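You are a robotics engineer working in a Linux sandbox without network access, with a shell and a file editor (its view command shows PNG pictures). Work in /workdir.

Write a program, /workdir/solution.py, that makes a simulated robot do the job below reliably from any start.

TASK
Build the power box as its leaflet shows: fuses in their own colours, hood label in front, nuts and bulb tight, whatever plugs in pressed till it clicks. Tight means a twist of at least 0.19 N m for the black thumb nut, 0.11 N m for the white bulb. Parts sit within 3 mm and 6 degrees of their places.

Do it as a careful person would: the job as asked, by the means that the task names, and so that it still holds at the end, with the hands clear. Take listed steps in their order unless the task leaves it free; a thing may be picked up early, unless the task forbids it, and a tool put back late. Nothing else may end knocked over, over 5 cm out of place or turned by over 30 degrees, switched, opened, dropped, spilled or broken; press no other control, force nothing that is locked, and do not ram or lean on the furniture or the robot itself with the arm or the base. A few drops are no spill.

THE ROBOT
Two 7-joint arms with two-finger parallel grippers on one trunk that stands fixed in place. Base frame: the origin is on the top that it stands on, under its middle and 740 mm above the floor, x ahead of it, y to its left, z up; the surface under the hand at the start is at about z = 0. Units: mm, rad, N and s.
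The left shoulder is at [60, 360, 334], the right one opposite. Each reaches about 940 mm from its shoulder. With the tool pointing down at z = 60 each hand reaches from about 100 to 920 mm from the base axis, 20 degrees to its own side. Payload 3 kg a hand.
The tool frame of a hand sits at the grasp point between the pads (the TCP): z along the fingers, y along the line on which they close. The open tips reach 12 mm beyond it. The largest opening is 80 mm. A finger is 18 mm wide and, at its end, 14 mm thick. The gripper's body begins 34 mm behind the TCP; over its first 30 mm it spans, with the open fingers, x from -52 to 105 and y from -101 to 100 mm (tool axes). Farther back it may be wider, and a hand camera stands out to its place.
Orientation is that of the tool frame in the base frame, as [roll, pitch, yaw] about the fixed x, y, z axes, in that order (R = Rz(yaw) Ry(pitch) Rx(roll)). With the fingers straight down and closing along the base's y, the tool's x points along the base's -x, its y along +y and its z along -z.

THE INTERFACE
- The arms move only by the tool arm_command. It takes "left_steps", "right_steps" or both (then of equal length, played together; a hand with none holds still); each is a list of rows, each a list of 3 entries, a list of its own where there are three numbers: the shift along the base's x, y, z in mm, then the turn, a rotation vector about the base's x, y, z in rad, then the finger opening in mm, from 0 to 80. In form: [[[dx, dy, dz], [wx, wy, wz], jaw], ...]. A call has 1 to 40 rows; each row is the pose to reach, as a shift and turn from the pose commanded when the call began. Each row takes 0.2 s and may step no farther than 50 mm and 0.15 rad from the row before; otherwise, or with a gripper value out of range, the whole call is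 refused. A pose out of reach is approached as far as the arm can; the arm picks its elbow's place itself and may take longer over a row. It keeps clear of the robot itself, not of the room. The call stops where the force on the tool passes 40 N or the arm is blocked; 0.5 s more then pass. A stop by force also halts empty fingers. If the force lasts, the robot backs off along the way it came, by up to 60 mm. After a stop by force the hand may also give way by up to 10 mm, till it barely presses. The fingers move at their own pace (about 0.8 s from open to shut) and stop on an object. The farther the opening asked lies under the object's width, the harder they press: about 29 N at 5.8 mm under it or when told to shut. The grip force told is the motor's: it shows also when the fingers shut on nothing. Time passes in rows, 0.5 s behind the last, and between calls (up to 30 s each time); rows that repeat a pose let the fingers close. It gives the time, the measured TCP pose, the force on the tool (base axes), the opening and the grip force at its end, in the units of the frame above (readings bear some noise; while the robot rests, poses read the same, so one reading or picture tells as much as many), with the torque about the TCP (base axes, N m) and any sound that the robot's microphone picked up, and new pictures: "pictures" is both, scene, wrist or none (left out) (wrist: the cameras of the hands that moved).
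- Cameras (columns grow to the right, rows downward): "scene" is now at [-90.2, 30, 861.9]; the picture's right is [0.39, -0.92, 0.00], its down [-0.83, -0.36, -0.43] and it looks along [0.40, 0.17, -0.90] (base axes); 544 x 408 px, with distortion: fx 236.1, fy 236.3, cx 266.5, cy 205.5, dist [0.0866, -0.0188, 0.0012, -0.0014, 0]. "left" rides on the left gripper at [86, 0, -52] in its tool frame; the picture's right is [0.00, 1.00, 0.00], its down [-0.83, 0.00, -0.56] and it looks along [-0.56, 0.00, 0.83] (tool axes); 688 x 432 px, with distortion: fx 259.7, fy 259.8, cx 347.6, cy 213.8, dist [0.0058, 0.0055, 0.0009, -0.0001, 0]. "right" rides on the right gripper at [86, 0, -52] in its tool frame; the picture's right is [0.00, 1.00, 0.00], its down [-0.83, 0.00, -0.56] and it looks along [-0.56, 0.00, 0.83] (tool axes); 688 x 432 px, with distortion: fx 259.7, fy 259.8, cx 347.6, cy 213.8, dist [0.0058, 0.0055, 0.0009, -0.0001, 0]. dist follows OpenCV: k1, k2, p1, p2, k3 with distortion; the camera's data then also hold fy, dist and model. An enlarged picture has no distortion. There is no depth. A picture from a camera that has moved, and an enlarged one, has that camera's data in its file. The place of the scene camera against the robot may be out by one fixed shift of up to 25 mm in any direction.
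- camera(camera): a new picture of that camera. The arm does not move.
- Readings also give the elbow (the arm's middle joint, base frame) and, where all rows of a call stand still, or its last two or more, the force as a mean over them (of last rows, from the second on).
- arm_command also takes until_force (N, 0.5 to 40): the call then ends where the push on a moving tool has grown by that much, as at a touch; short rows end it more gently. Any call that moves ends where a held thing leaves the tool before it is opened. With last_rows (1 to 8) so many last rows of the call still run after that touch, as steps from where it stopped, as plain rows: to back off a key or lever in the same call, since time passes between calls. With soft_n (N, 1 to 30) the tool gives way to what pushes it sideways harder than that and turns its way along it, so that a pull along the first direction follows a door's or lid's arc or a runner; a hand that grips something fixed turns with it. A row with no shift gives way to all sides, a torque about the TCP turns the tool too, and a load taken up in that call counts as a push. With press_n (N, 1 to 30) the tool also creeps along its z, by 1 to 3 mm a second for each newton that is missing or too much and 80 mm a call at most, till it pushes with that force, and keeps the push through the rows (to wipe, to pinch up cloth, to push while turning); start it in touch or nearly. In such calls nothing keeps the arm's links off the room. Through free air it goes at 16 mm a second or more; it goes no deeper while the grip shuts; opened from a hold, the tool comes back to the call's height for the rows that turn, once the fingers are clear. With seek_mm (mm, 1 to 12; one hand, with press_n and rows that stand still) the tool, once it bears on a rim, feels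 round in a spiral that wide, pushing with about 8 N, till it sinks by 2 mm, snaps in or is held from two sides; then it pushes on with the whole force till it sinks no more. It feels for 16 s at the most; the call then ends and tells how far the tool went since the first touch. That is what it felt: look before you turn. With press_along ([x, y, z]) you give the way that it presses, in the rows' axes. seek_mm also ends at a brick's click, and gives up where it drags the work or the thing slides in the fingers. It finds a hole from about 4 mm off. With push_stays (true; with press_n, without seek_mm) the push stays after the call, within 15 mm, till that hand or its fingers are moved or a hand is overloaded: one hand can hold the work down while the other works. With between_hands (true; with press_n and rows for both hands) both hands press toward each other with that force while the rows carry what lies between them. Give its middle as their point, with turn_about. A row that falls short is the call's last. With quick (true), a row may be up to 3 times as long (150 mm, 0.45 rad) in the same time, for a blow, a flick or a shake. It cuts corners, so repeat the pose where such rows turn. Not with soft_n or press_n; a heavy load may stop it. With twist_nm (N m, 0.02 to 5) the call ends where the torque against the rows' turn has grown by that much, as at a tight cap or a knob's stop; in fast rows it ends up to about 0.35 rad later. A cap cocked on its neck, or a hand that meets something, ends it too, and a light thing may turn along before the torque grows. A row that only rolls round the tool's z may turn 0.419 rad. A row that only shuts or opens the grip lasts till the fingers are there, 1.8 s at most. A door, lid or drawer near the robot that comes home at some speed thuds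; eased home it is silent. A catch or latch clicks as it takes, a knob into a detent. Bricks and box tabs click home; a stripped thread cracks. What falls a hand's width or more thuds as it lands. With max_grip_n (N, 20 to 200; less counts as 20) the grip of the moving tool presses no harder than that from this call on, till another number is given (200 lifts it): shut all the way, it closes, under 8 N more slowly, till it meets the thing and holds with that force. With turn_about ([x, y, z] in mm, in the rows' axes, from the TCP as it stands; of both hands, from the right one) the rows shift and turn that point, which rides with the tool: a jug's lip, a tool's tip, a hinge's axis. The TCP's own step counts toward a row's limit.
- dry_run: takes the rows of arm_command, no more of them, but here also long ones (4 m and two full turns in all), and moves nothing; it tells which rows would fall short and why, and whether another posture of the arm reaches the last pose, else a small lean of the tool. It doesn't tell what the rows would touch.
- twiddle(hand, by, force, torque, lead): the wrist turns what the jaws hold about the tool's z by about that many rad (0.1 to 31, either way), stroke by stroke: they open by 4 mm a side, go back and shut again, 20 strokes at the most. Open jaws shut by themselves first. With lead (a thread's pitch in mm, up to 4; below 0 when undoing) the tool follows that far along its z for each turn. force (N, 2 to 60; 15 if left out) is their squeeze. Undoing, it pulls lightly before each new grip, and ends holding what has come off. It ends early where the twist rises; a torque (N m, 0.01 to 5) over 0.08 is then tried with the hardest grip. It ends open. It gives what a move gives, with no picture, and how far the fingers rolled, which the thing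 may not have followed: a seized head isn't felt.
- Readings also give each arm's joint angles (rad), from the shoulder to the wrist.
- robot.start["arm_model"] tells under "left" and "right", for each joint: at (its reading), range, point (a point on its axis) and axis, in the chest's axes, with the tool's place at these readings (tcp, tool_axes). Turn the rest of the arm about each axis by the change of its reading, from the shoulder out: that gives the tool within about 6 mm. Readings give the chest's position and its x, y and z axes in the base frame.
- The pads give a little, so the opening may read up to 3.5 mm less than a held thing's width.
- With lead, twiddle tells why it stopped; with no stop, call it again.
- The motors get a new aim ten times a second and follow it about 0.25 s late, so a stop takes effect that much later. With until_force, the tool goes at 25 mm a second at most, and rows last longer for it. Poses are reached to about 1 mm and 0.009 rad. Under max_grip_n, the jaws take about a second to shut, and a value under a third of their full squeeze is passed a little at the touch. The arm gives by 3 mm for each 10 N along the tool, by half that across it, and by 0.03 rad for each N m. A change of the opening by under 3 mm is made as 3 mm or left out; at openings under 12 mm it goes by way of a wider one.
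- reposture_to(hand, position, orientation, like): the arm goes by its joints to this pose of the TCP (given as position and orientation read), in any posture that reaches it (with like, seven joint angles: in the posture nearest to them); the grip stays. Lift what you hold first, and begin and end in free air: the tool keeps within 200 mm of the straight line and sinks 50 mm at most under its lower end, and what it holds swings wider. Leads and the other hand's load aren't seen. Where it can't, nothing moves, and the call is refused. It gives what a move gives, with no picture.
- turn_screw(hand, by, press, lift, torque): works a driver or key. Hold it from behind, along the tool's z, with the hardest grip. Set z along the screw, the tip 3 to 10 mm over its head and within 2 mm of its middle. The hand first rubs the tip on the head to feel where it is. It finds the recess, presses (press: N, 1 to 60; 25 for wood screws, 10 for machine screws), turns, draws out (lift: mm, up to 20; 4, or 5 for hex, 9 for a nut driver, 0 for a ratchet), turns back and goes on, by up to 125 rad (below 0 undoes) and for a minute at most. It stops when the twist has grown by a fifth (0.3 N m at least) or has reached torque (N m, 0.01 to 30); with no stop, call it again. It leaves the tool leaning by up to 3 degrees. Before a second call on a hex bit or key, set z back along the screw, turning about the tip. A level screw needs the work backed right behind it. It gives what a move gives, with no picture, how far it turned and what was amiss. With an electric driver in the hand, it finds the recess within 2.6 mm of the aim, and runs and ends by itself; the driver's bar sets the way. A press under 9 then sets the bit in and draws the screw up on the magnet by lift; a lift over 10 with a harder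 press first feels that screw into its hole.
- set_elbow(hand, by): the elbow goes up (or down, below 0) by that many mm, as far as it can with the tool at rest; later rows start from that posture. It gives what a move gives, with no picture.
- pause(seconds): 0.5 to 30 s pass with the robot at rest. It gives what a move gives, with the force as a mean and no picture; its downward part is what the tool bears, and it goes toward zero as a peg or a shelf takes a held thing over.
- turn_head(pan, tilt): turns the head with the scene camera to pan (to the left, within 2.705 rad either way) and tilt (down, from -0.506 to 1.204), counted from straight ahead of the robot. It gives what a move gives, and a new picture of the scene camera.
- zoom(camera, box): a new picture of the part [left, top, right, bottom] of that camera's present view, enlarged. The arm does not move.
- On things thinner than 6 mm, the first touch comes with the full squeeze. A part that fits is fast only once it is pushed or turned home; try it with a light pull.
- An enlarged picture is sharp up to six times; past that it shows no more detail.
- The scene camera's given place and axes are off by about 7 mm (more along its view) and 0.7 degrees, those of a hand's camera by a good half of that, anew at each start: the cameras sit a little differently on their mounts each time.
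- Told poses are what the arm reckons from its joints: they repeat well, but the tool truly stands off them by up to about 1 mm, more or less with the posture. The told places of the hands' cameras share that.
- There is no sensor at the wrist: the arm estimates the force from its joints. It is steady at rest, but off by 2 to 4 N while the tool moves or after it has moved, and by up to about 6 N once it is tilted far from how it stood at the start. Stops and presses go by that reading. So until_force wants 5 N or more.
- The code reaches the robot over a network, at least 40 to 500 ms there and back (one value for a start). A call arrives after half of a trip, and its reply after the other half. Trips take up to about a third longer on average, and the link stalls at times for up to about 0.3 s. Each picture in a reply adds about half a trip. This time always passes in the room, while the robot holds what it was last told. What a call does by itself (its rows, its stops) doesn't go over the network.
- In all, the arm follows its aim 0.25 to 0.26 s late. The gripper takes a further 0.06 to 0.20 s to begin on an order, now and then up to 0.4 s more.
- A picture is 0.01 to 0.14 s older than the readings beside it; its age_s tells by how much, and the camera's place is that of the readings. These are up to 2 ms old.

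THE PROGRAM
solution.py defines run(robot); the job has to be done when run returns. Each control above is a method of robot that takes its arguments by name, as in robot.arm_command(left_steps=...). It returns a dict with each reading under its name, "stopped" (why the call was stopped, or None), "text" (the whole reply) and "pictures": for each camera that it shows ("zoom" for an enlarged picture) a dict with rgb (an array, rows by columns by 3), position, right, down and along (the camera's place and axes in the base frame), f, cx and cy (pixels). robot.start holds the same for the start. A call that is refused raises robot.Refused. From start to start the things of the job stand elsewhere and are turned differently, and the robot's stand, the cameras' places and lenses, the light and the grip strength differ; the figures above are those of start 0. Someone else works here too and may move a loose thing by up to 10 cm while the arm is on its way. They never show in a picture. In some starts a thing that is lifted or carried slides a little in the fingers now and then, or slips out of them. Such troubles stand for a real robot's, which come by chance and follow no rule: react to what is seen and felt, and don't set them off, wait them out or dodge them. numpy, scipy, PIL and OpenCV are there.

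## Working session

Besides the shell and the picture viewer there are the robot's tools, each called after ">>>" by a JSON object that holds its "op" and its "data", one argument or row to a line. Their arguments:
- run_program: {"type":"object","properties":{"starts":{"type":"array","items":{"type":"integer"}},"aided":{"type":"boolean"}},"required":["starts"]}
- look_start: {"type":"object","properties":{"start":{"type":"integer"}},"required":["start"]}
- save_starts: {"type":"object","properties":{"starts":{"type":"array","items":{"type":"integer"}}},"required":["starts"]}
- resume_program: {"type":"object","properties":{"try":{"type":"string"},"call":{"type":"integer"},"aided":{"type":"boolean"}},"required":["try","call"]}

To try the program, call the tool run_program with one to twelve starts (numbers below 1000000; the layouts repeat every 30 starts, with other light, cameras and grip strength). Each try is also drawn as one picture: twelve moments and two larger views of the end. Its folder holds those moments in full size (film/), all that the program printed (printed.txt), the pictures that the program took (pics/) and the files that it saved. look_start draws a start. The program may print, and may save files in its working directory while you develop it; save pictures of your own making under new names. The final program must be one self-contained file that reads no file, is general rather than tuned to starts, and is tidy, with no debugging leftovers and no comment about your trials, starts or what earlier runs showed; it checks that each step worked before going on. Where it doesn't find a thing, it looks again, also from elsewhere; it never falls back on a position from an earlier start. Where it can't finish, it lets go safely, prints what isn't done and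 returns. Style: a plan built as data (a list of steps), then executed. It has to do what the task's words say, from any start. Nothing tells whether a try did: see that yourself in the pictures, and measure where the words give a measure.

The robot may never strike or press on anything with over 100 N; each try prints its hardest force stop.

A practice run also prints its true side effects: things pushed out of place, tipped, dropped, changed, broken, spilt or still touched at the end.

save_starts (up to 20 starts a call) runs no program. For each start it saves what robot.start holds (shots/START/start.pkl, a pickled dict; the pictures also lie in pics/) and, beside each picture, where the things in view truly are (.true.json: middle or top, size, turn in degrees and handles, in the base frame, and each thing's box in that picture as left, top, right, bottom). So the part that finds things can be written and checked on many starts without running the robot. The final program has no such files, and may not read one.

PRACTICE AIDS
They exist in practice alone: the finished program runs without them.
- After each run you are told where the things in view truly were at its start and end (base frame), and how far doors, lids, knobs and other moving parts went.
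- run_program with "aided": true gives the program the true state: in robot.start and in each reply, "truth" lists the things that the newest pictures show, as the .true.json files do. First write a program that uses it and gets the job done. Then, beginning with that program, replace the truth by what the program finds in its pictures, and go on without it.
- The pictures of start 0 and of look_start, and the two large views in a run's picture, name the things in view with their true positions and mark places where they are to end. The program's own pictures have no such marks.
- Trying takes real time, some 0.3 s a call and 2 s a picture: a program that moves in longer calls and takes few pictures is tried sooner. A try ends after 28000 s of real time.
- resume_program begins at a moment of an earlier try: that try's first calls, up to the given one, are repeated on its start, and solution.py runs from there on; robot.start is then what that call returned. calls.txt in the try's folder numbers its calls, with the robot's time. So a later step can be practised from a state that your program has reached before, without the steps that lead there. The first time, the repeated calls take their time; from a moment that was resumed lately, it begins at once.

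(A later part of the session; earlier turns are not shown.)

View /workdir/dev/v/a.png

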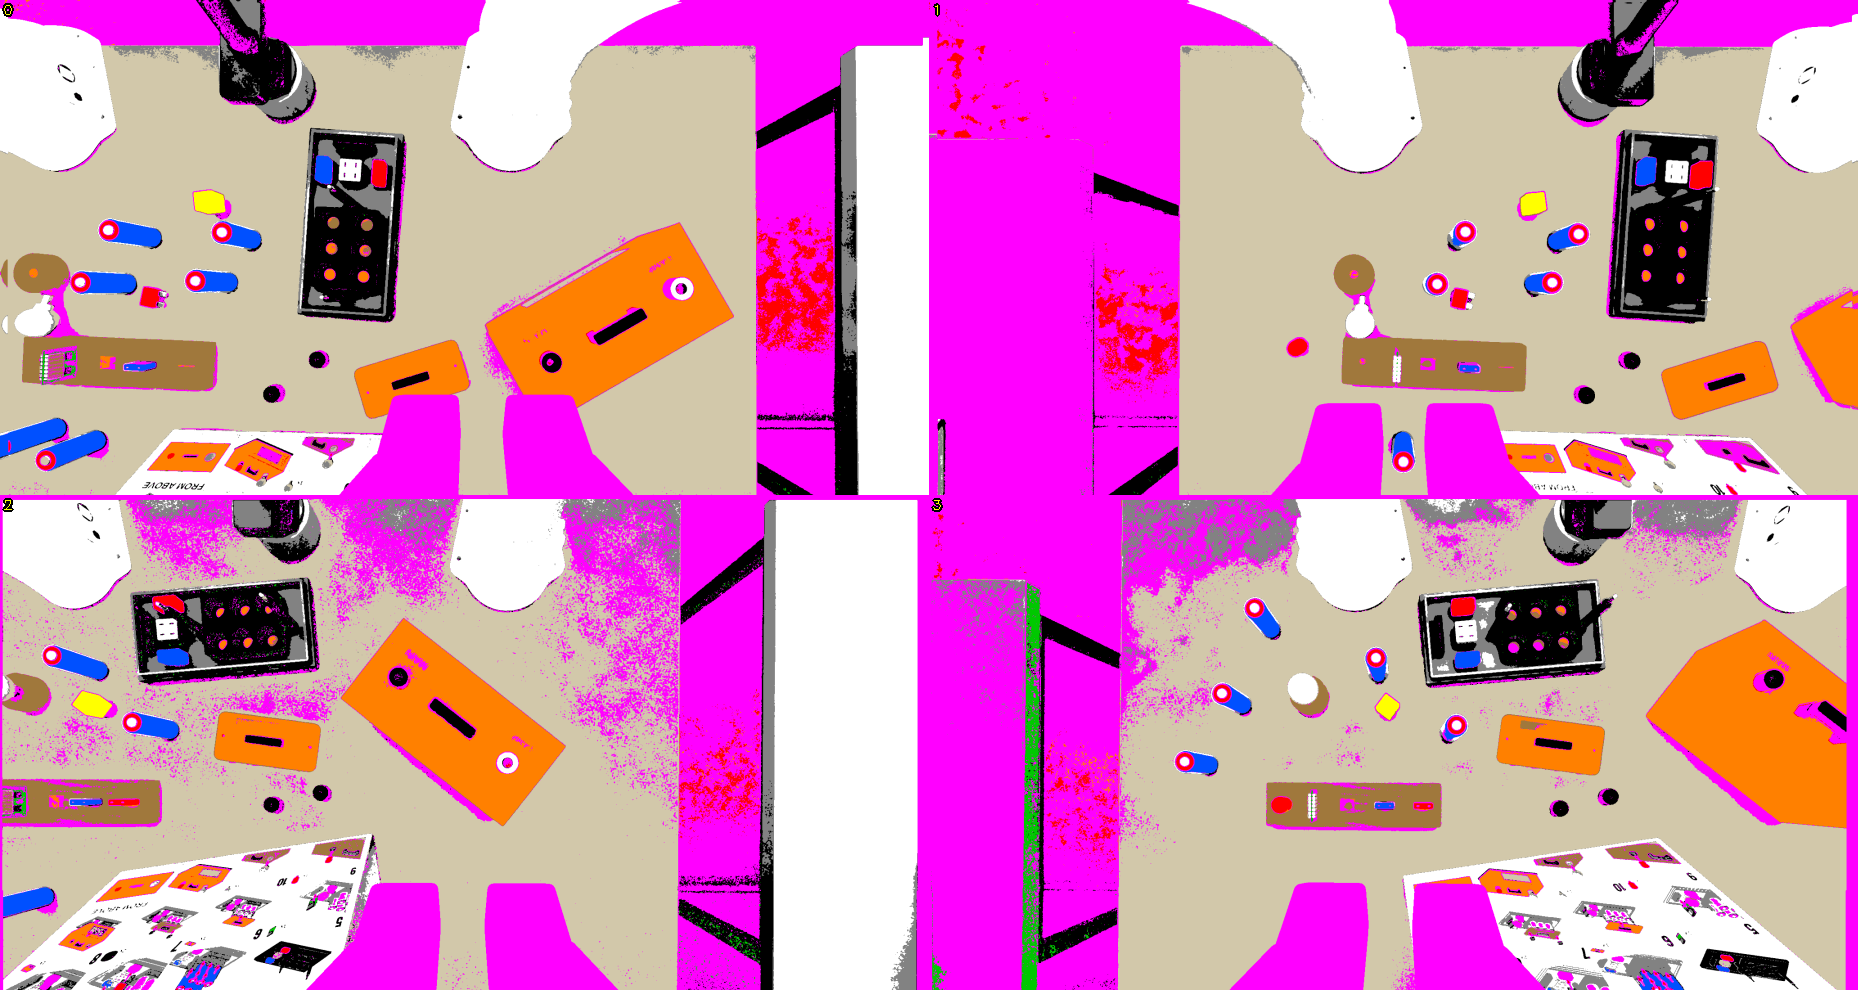

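```bash
cd /workdir; ls; wc -l src/*.py dev/*.py; cat src/10_geometry.py src/20_view.py
```

```text
dev
pics
runs
shots
solution.py
src
start0
  239 src/10_geometry.py
  182 src/20_view.py
   82 src/30_kinematics.py
  205 src/40_parts.py
  154 src/50_search.py
  227 src/60_room.py
  145 src/70_arm.py
   49 dev/ba.py
   16 dev/core.py
    9 dev/lab.py
   27 dev/m_ch.py
   29 dev/m_f.py
   54 dev/m_f2.py
   20 dev/m_he.py
   43 dev/m_parts.py
   19 dev/mont.py
   13 dev/ortho.py
    6 dev/pano.py
   46 dev/pfit.py
    9 dev/t.py
   18 dev/t2.py
    9 dev/tags.py
    7 dev/tr.py
   31 dev/tri.py
   27 dev/tsearch.py
  106 dev/xl.py
 1772 total
import itertools
from dataclasses import dataclass, field
from functools import cached_property

import cv2
import numpy as np
from scipy import ndimage
from scipy.spatial.transform import Rotation

# ---------------------------------------------------------------------------
# Frames
# ---------------------------------------------------------------------------

X, Y, Z = np.eye(3)


def unit(v):
    v = np.asarray(v, float)
    return v / np.maximum(np.linalg.norm(v, axis=-1, keepdims=True), 1e-12)


def turn(vector):
    """Rotation matrix of a rotation vector."""
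    return cv2.Rodrigues(np.asarray(vector, float))[0]


def turn_vector(matrix):
    return Rotation.from_matrix(matrix).as_rotvec()


def about(axis, degrees):
    return turn(unit(axis) * np.radians(degrees))


def angle_between(a, b):
    return np.degrees(np.arccos(np.clip(unit(a) @ unit(b), -1, 1)))


class Frame:
    """A place and an orientation; `a @ b` chains frames, `a(points)` maps points."""

    def __init__(self, p=(0, 0, 0), R=np.eye(3)):
        self.p, self.R = np.array(p, float), np.array(R, float)

    def __matmul__(self, other):
        return Frame(self(other.p), self.R @ other.R)

    def __call__(self, points):
        return np.asarray(points, float) @ self.R.T + self.p

    @property
    def inv(self):
        return Frame(-self.R.T @ self.p, self.R.T)

    @property
    def yaw(self):
        return np.degrees(np.arctan2(self.R[1, 0], self.R[0, 0]))

    def shifted(self, by):
        return Frame(self.p + by, self.R)

    def raised(self, by):
        return self.shifted(by * Z)

    def nudged(self, step):
        """Shifted by step[:3] and turned about its own origin by step[3:], in the outer axes."""
        return Frame(self.p + step[:3], turn(step[3:]) @ self.R)

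    def step_to(self, other):
        return np.r_[other.p - self.p, turn_vector(other.R @ self.R.T)]

    def __repr__(self):
        return f"{np.round(self.p, 1)} {np.round(Rotation.from_matrix(self.R).as_euler('ZYX', degrees=True), 1)}"


def flat(x, y, z=0.0, yaw=0.0):
    return Frame((x, y, z), about(Z, yaw))


def placed(points, places, axes):
    """The same points in each of many frames."""
    return points @ axes.transpose(0, 2, 1) + places[:, None]


def stacked(frames):
    return np.array([f.p for f in frames]).reshape(-1, 3), np.array([f.R for f in frames]).reshape(-1, 3, 3)


# ---------------------------------------------------------------------------
# Shapes: convex solids whose edges can be matched to pictures
# ---------------------------------------------------------------------------

class Solid:
    """A convex body lofted through rings of points. A `mark` is only the outline of its last ring."""

    def __init__(self, rings, colour, mark=False, edges=True):
        self.rings, self.colour, self.mark, self.edges = np.array(rings, float), colour, mark, edges

    def at(self, frame):
        return Solid(frame(self.rings), self.colour, self.mark, self.edges)

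    def faces(self):
        """Outward normals of the side faces (ring, segment) and of both caps, and all face planes."""
        r, ahead = self.rings, np.roll(self.rings, -1, 1)
        sides = unit(np.cross(ahead[1:] - r[:-1], r[1:] - ahead[:-1]))
        top = unit(np.cross(r[-1], ahead[-1]).sum(0))
        normals = np.vstack([sides.reshape(-1, 3), -top, top])
        points = np.vstack([r[:-1].reshape(-1, 3), r[0, 0], r[-1, 0]])
        return sides, top, np.c_[normals, (normals * points).sum(1)]

    def surface(self, spacing):
        """Points spread evenly over the faces, with their outward normals."""
        r = np.concatenate([np.broadcast_to(self.rings[0].mean(0), self.rings[:1].shape), self.rings,
                            np.broadcast_to(self.rings[-1].mean(0), self.rings[:1].shape)])[-2 * self.mark:]
        ahead = np.roll(r, -1, 1)
        a, b, c = (np.concatenate(pair).reshape(-1, 3) for pair in
                   ((r[:-1], r[:-1]), (ahead[:-1], ahead[1:]), (ahead[1:], r[1:])))
        normals = np.cross(b - a, c - a)
        area = np.cumsum(np.linalg.norm(normals, axis=1)) / 2
        k = np.arange(round(area[-1] / spacing ** 2)) + 0.5
        face = np.minimum(np.searchsorted(area, k * spacing ** 2), len(area) - 1)
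        u, v = np.sqrt(k * 0.7548777 % 1)[:, None], (k * 0.5698403 % 1)[:, None]
        return a[face] * (1 - u) + b[face] * u * (1 - v) + c[face] * u * v, unit(normals[face])


def ring(x, y, z, wide, deep, corner=0.0):
    """A level rectangle with rounded corners, counter-clockwise."""
    points = []
    for k, (sx, sy) in enumerate(((1, 1), (-1, 1), (-1, -1), (1, -1))):
        for a in (k + np.linspace(0, 1, 5 if corner else 1)) * np.pi / 2:
            points.append((x + sx * (wide / 2 - corner) + corner * np.cos(a),
                           y + sy * (deep / 2 - corner) + corner * np.sin(a), z))
    return np.array(points)


def block(x, y, wide, deep, low, high, colour, corner=0.0, **how):
    return Solid([ring(x, y, z, wide, deep, corner) for z in (low, high)], colour, **how)


def lathe(x, y, profile, colour, sides=32, **how):
    """A round body from (radius, height) pairs."""
    a = np.arange(sides) * 2 * np.pi / sides
    return Solid([np.c_[x + r * np.cos(a), y + r * np.sin(a), np.full(sides, z)] for r, z in profile], colour, **how)


def slot(x, y, wide, deep, z, colour=None, corner=0.0):
    return block(x, y, wide, deep, z - 1, z, colour, corner, mark=True)


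def circle(x, y, radius, z, colour=None):
    return lathe(x, y, [(radius, z - 1), (radius, z)], colour, mark=True)


class Shape:
    """Solids in one frame, with points sampled along all their edges."""

    def __init__(self, solids, spacing=1.5):
        self.solids, self.bodies = solids, []
        ends, normals, owner, count = [], [], [], 0
        for index, solid in enumerate(solids):
            m, n = solid.rings.shape[:2]
            ids = count + np.arange(m * n).reshape(m, n)
            count += m * n
            sides, top, planes = solid.faces()
            if not solid.mark:
                middle = solid.rings.mean((0, 1))
                self.bodies.append((planes, middle, np.linalg.norm(solid.rings - middle, axis=2).max()))
            if not solid.edges:
                continue
            layers = np.concatenate([np.tile(-top, (1, n, 1)), sides, np.tile(top, (1, n, 1))])
            along = np.stack([ids, np.roll(ids, -1, 1)], -1)
            if solid.mark:
                groups = [(along[-1], np.stack([layers[-1], -layers[-1] * 0], -2))]
            else:
                groups = [(along, np.stack([layers[:-1], layers[1:]], -2)),
                          (np.stack([ids[:-1], ids[1:]], -1), np.stack([sides, np.roll(sides, 1, 1)], -2))]
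            for pairs, faces in groups:
                ends.append(pairs.reshape(-1, 2))
                normals.append(faces.reshape(-1, 2, 3))
                owner.append(np.full(len(ends[-1]), index))
        self.corners = np.vstack([s.rings.reshape(-1, 3) for s in solids])
        if not ends:
            return
        ends, normals, owner = np.vstack(ends), np.vstack(normals), np.concatenate(owner)
        span = self.corners[ends[:, 1]] - self.corners[ends[:, 0]]
        length = np.linalg.norm(span, axis=1)
        counts = np.maximum(1, np.round(length / spacing)).astype(int)
        edge = np.repeat(np.arange(len(ends)), counts)
        self.ends, self.part = ends[edge], (np.concatenate([np.arange(c) for c in counts]) + 0.5) / counts[edge]
        self.points = self.corners[self.ends[:, 0]] + span[edge] * self.part[:, None]
        self.tangents, self.normals, self.owner = unit(span)[edge], normals[edge], owner[edge]
        self.weight = np.minimum(1.0, (length / counts)[edge] / spacing)
        self.sharp = (self.normals[:, 0] * self.normals[:, 1]).sum(1) < 0.8

    def hides(self, eye, points, slack=0.3):
        """Which of the points lie behind or inside this shape, seen from the eye (all in the shape's frame)."""
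        hidden = np.zeros(len(points), bool)
        rays = points - eye
        length = np.linalg.norm(rays, axis=1)
        rays = rays / length[:, None]
        for planes, middle, radius in self.bodies:
            to = middle - eye
            near = np.flatnonzero(~hidden & (to @ to - (rays @ to) ** 2 < radius ** 2))
            rate = rays[near] @ planes[:, :3].T
            with np.errstate(divide="ignore", invalid="ignore"):
                t = (planes[:, 3] - slack - planes[:, :3] @ eye) / rate
            enter = np.where(rate < 0, t, 0).max(1, initial=0)
            leave = np.where(rate >= 0, t, np.inf).min(1, initial=np.inf)
            hidden[near] = enter < np.minimum(leave, length[near])
        return hidden

    def seen_edges(self, eye):
        """Indices of the edge points that show from the eye."""
        facing = np.einsum("nij,nj->ni", self.normals, eye - self.points) > 0
        outline = facing[:, 0] != facing[:, 1]
        index = np.flatnonzero(outline | (self.sharp & facing.any(1)))
        return index[~self.hides(eye, self.points[index])]

    def gap(self, points):
        """Roughly the least distance of the points from this shape; below zero if one lies inside."""
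        return min((points @ planes[:, :3].T - planes[:, 3]).max(1).min() for planes, _, _ in self.bodies)

    def skin(self, spacing):
        """Points on all faces and sharp edges, close enough together to feel for obstacles with."""
        cloud = np.vstack([self.corners, *(s.surface(spacing / 2)[0] for s in self.solids if not s.mark)])
        return cloud[np.unique(np.floor(cloud / spacing), axis=0, return_index=True)[1]]


class Lines:
    """Straight edges that always show."""

    def __init__(self, starts, ends, spacing=0.6):
        counts = (np.linalg.norm(ends - starts, axis=1) / spacing).astype(int)
        self.points = np.vstack([a + np.linspace(0.08, 0.92, n)[:, None] * (b - a) for a, b, n in zip(starts, ends, counts)])
        self.tangents = np.repeat(unit(ends - starts), counts, 0)
        self.weight, self.corners = np.ones(len(self.points)), np.vstack([starts, ends])

    def seen_edges(self, eye):
        return np.arange(len(self.points))


# ---------------------------------------------------------------------------
# Pictures
# ---------------------------------------------------------------------------

FAINT_EDGE = 0.08

# Bounds of log(red / green), log(blue / green) and log(brightness), each against the table's.
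COLOURS = {
    "table": ((-0.07, 0.06), (-0.07, 0.06), (-0.5, 0.5)), "wood": ((0.05, 0.26), (-0.45, -0.07), (-0.9, 1)),
    "red": ((0.72, 9), (-0.4, 0.5), (-9, 9)), "orange": ((0.27, 1.0), (-9, -0.2), (-9, 9)),
    "yellow": ((-0.2, 0.28), (-9, -0.45), (-0.8, 9)), "green": ((-9, -0.22), (-0.6, 0.2), (-9, -0.3)),
    "blue": ((-9, -0.25), (0.33, 9), (-9, 9)), "white": ((-0.25, 0.08), (0.07, 0.36), (-0.3, 9)),
    "dark": ((-0.25, 0.12), (0.0, 0.38), (-9, -0.5)), "steel": ((-0.25, 0.08), (0.06, 0.38), (-9, 9))}


class View:
    """One picture with its camera; `correction` is the camera's true frame within the told one."""

    def __init__(self, picture, correction=Frame()):
        self.rgb = np.ascontiguousarray(picture["rgb"])
        u, _, vt = np.linalg.svd(np.array([picture["right"], picture["down"], picture["along"]], float).T)
        self.told = Frame(picture["position"], u @ vt)
        self.frame = self.told @ correction
        self.focal = np.array([picture["f"], picture.get("fy", picture["f"])], float)
        self.centre = np.array([picture["cx"], picture["cy"]], float)
        self.dist = np.array(picture.get("dist", np.zeros(5)), float)
        self.size = np.array(self.rgb.shape[1::-1])
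        self.screens = []

    @cached_property
    def tones(self):
        """Log colours, in which an edge between dark faces counts like one between bright faces."""
        return cv2.GaussianBlur(np.log(self.rgb.astype(np.float32) + 25), (0, 0), 0.8)

    @cached_property
    def grain(self):
        """The direction of the edge at each pixel as (cos, sin) of twice its normal's angle; zero off edges."""
        gx, gy = (cv2.Sobel(self.tones, cv2.CV_32F, *order, ksize=1) for order in ((1, 0), (0, 1)))
        power = (gx * gx + gy * gy).mean(-1)
        pooled = np.maximum(cv2.dilate(power, np.ones((5, 5))), 0) + FAINT_EDGE ** 2
        return np.dstack([(gx * gx - gy * gy).mean(-1), 2 * (gx * gy).mean(-1)]) / pooled[..., None]

    def depth(self, points):
        return (points - self.frame.p) @ self.frame.R[:, 2]

    def project(self, points):
        v = (np.asarray(points, float) - self.frame.p) @ self.frame.R
        n = np.clip(v[..., :2] / np.maximum(v[..., 2:], 1e-3), -2.2, 2.2)
        if self.dist.any():
            k1, k2, p1, p2, k3 = self.dist
            x, y = n[..., 0], n[..., 1]
            r2 = x * x + y * y
            bulge = np.minimum(r2, 3.0)
            n = n * (1 + bulge * (k1 + bulge * (k2 + bulge * k3)))[..., None] + np.stack(
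                [2 * p1 * x * y + p2 * (r2 + 2 * x * x), p1 * (r2 + 2 * y * y) + 2 * p2 * x * y], -1)
        return n * self.focal + self.centre

    def rays(self, pixels):
        n = ((np.asarray(pixels, float) - self.centre) / self.focal).reshape(-1, 1, 2)
        n = cv2.undistortPoints(n, np.eye(3), self.dist).reshape(-1, 2)
        return unit(np.c_[n, np.ones(len(n))] @ self.frame.R.T).reshape(*np.shape(pixels)[:-1], 3)

    def on_level(self, pixels, z):
        """Where the rays through these pixels meet the level plane at height z."""
        rays = self.rays(pixels)
        return self.frame.p + rays * (z - self.frame.p[2]) / np.minimum(rays[..., 2:], -1e-3)

    def inside(self, pixels, margin=0):
        return ((pixels >= margin) & (pixels <= self.size - 1 - margin)).all(-1)

    def screened(self, points, others=()):
        """Which points are behind the robot's fingers or one of the other (shape, frame) pairs."""
        hidden = np.zeros(len(points), bool)
        for shape, frame in [*self.screens, *others]:
            back = frame.inv
            hidden |= shape.hides(back(self.frame.p), back(points))
        return hidden


def sample(image, pixels):
    pixels = pixels.astype(np.float32)
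    return cv2.remap(image, pixels[..., 0], pixels[..., 1], cv2.INTER_LINEAR, borderMode=cv2.BORDER_REPLICATE)


class Edges:
    """The edge points of a shape that show in one view, and how their pixels follow a step of the shape."""

    def __init__(self, shape, frame, view, others=()):
        index = shape.seen_edges(frame.inv(view.frame.p))
        points = frame(shape.points[index])
        keep = view.inside(view.project(points), 3) & (view.depth(points) > 20)
        keep[keep] = ~view.screened(points[keep], others)
        index, self.points, self.view = index[keep], points[keep], view
        self.arms, self.weight = self.points - frame.p, shape.weight[index]
        self.pixels = view.project(self.points)
        self.along = unit(view.project(self.points + 0.1 * shape.tangents[index] @ frame.R.T) - self.pixels)
        self.across = self.along[:, ::-1] * (1, -1)
        slope = np.stack([((view.project(self.points + 0.1 * e) - self.pixels) * self.across).sum(1) * 10
                          for e in np.eye(3)], 1)
        self.rates = np.c_[slope, np.cross(self.arms, slope)]
        self.scale = view.focal[0] / view.depth(self.points)

    def scores(self, steps, blur):
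        """How well the edges run along the picture's after each of these steps, give or take `blur` mm."""
        some = slice(None, None, len(self.points) // 150 + 1)
        grain = cv2.GaussianBlur(self.view.grain, (0, 0), max(1.0, blur * self.scale.mean()))
        moved = self.points[some] + steps[:, None, :3] + np.cross(steps[:, None, 3:], self.arms[some])
        nx, ny = self.across[some].T
        agreement = (sample(grain, self.view.project(moved)) * np.c_[nx * nx - ny * ny, 2 * nx * ny]).sum(-1)
        return agreement @ self.weight[some] * some.step * max(1.0, blur * self.scale.mean())

    def probe(self, reach):
        """Reads the picture across each edge point, `reach` mm to either side."""
        half = int(np.clip(np.ceil(reach * self.scale.max()), 3, 60))
        line = self.pixels[:, None] + self.across[:, None] * np.arange(-half - 2, half + 3)[:, None]
        tones = sum(sample(self.view.tones, line + self.along[:, None] * s) for s in (-2, 0, 2)) / 3
        rise = np.sqrt(((tones[:, 2:] - tones[:, :-2]) ** 2).mean(-1))
        before, here, after = rise[:, :-2], rise[:, 1:-1], rise[:, 2:]
        self.peaks = np.where((here > before) & (here >= after), here ** 2 / (here ** 2 + FAINT_EDGE ** 2), 0)
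        self.places = np.arange(-half, half + 1) + np.clip(
            0.5 * (before - after) / np.minimum(before - 2 * here + after, -1e-6), -1, 1)

    def match(self, step, spread):
        """After this step: the offset in pixels of the likeliest edge for each point, and its weight."""
        width = np.maximum(spread * self.scale, 0.7)[:, None]
        merit = self.peaks * np.exp(-0.5 * ((self.places - (self.rates @ step)[:, None]) / width) ** 2)
        best = np.arange(len(merit)), merit.argmax(1)
        return self.places[best], merit[best] * self.weight


def doubt(shift, degrees, R=np.eye(3)):
    """Covariance of a pose from its spreads along and about the axes R."""
    sigma = np.r_[np.broadcast_to(shift, 3), np.radians(np.broadcast_to(degrees, 3))]
    root = np.kron(np.eye(2), R) * sigma
    return root @ root.T


@dataclass
class Fit:
    """A fitted pose with its covariance, the share of its edges that were found, and how many show."""
    frame: Frame
    cov: np.ndarray
    support: float = 0.0
    shown: float = 0.0


def fit_edges(pairs, guess, cov, others=()):
    """The pose near `guess` at which the edges of the (shape, view) pairs lie on those in the pictures."""
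    def edges_at(frame):
        return [e for e in (Edges(shape, frame, view, others) for shape, view in pairs) if len(e.points) > 3]

    frame, prior, root = guess, np.linalg.inv(cov), np.linalg.cholesky(cov)
    edges = edges_at(frame)
    if not edges:
        return Fit(guess, cov)
    spread = np.sqrt(np.mean(np.concatenate([((e.rates @ root) ** 2).sum(1) / e.scale ** 2 for e in edges])))
    draws, share = np.random.default_rng(0).normal(size=(1500, 6)), 1.0
    while spread * share > 0.8 and edges:
        steps = np.vstack([np.zeros(6), draws @ root.T * share * 1.2])
        total = steps + guess.step_to(frame)
        merit = sum(e.scores(steps, 0.3 * spread * share) for e in edges) / sum(e.weight.sum() for e in edges)
        frame = frame.nudged(steps[np.argmax(merit - 0.004 * (total @ prior * total).sum(1))])
        edges, share = edges_at(frame), share / 2
    for spread in (0.9, 0.5, 0.25, 0.15):
        edges = edges_at(frame)
        if not edges:
            return Fit(guess, cov)
        rates = np.vstack([e.rates for e in edges])
        trust = np.concatenate([0.1 / (0.4 ** 2 + (0.1 * e.scale) ** 2) for e in edges])
        step = np.zeros(6)
        for e in edges:
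            e.probe(3 * spread)
        for _ in range(6):
            offsets, found = np.concatenate([e.match(step, spread) for e in edges], 1)
            information = rates.T @ (rates * (found * trust)[:, None]) + prior
            step = np.linalg.solve(information, rates.T @ (found * trust * offsets) - prior @ guess.step_to(frame))
        support = sum(e.match(step, 0.3)[1].sum() for e in edges)
        frame = frame.nudged(step)
    shown = sum(e.weight.sum() for e in edges)
    return Fit(frame, np.linalg.inv(information), support / shown, shown)
```

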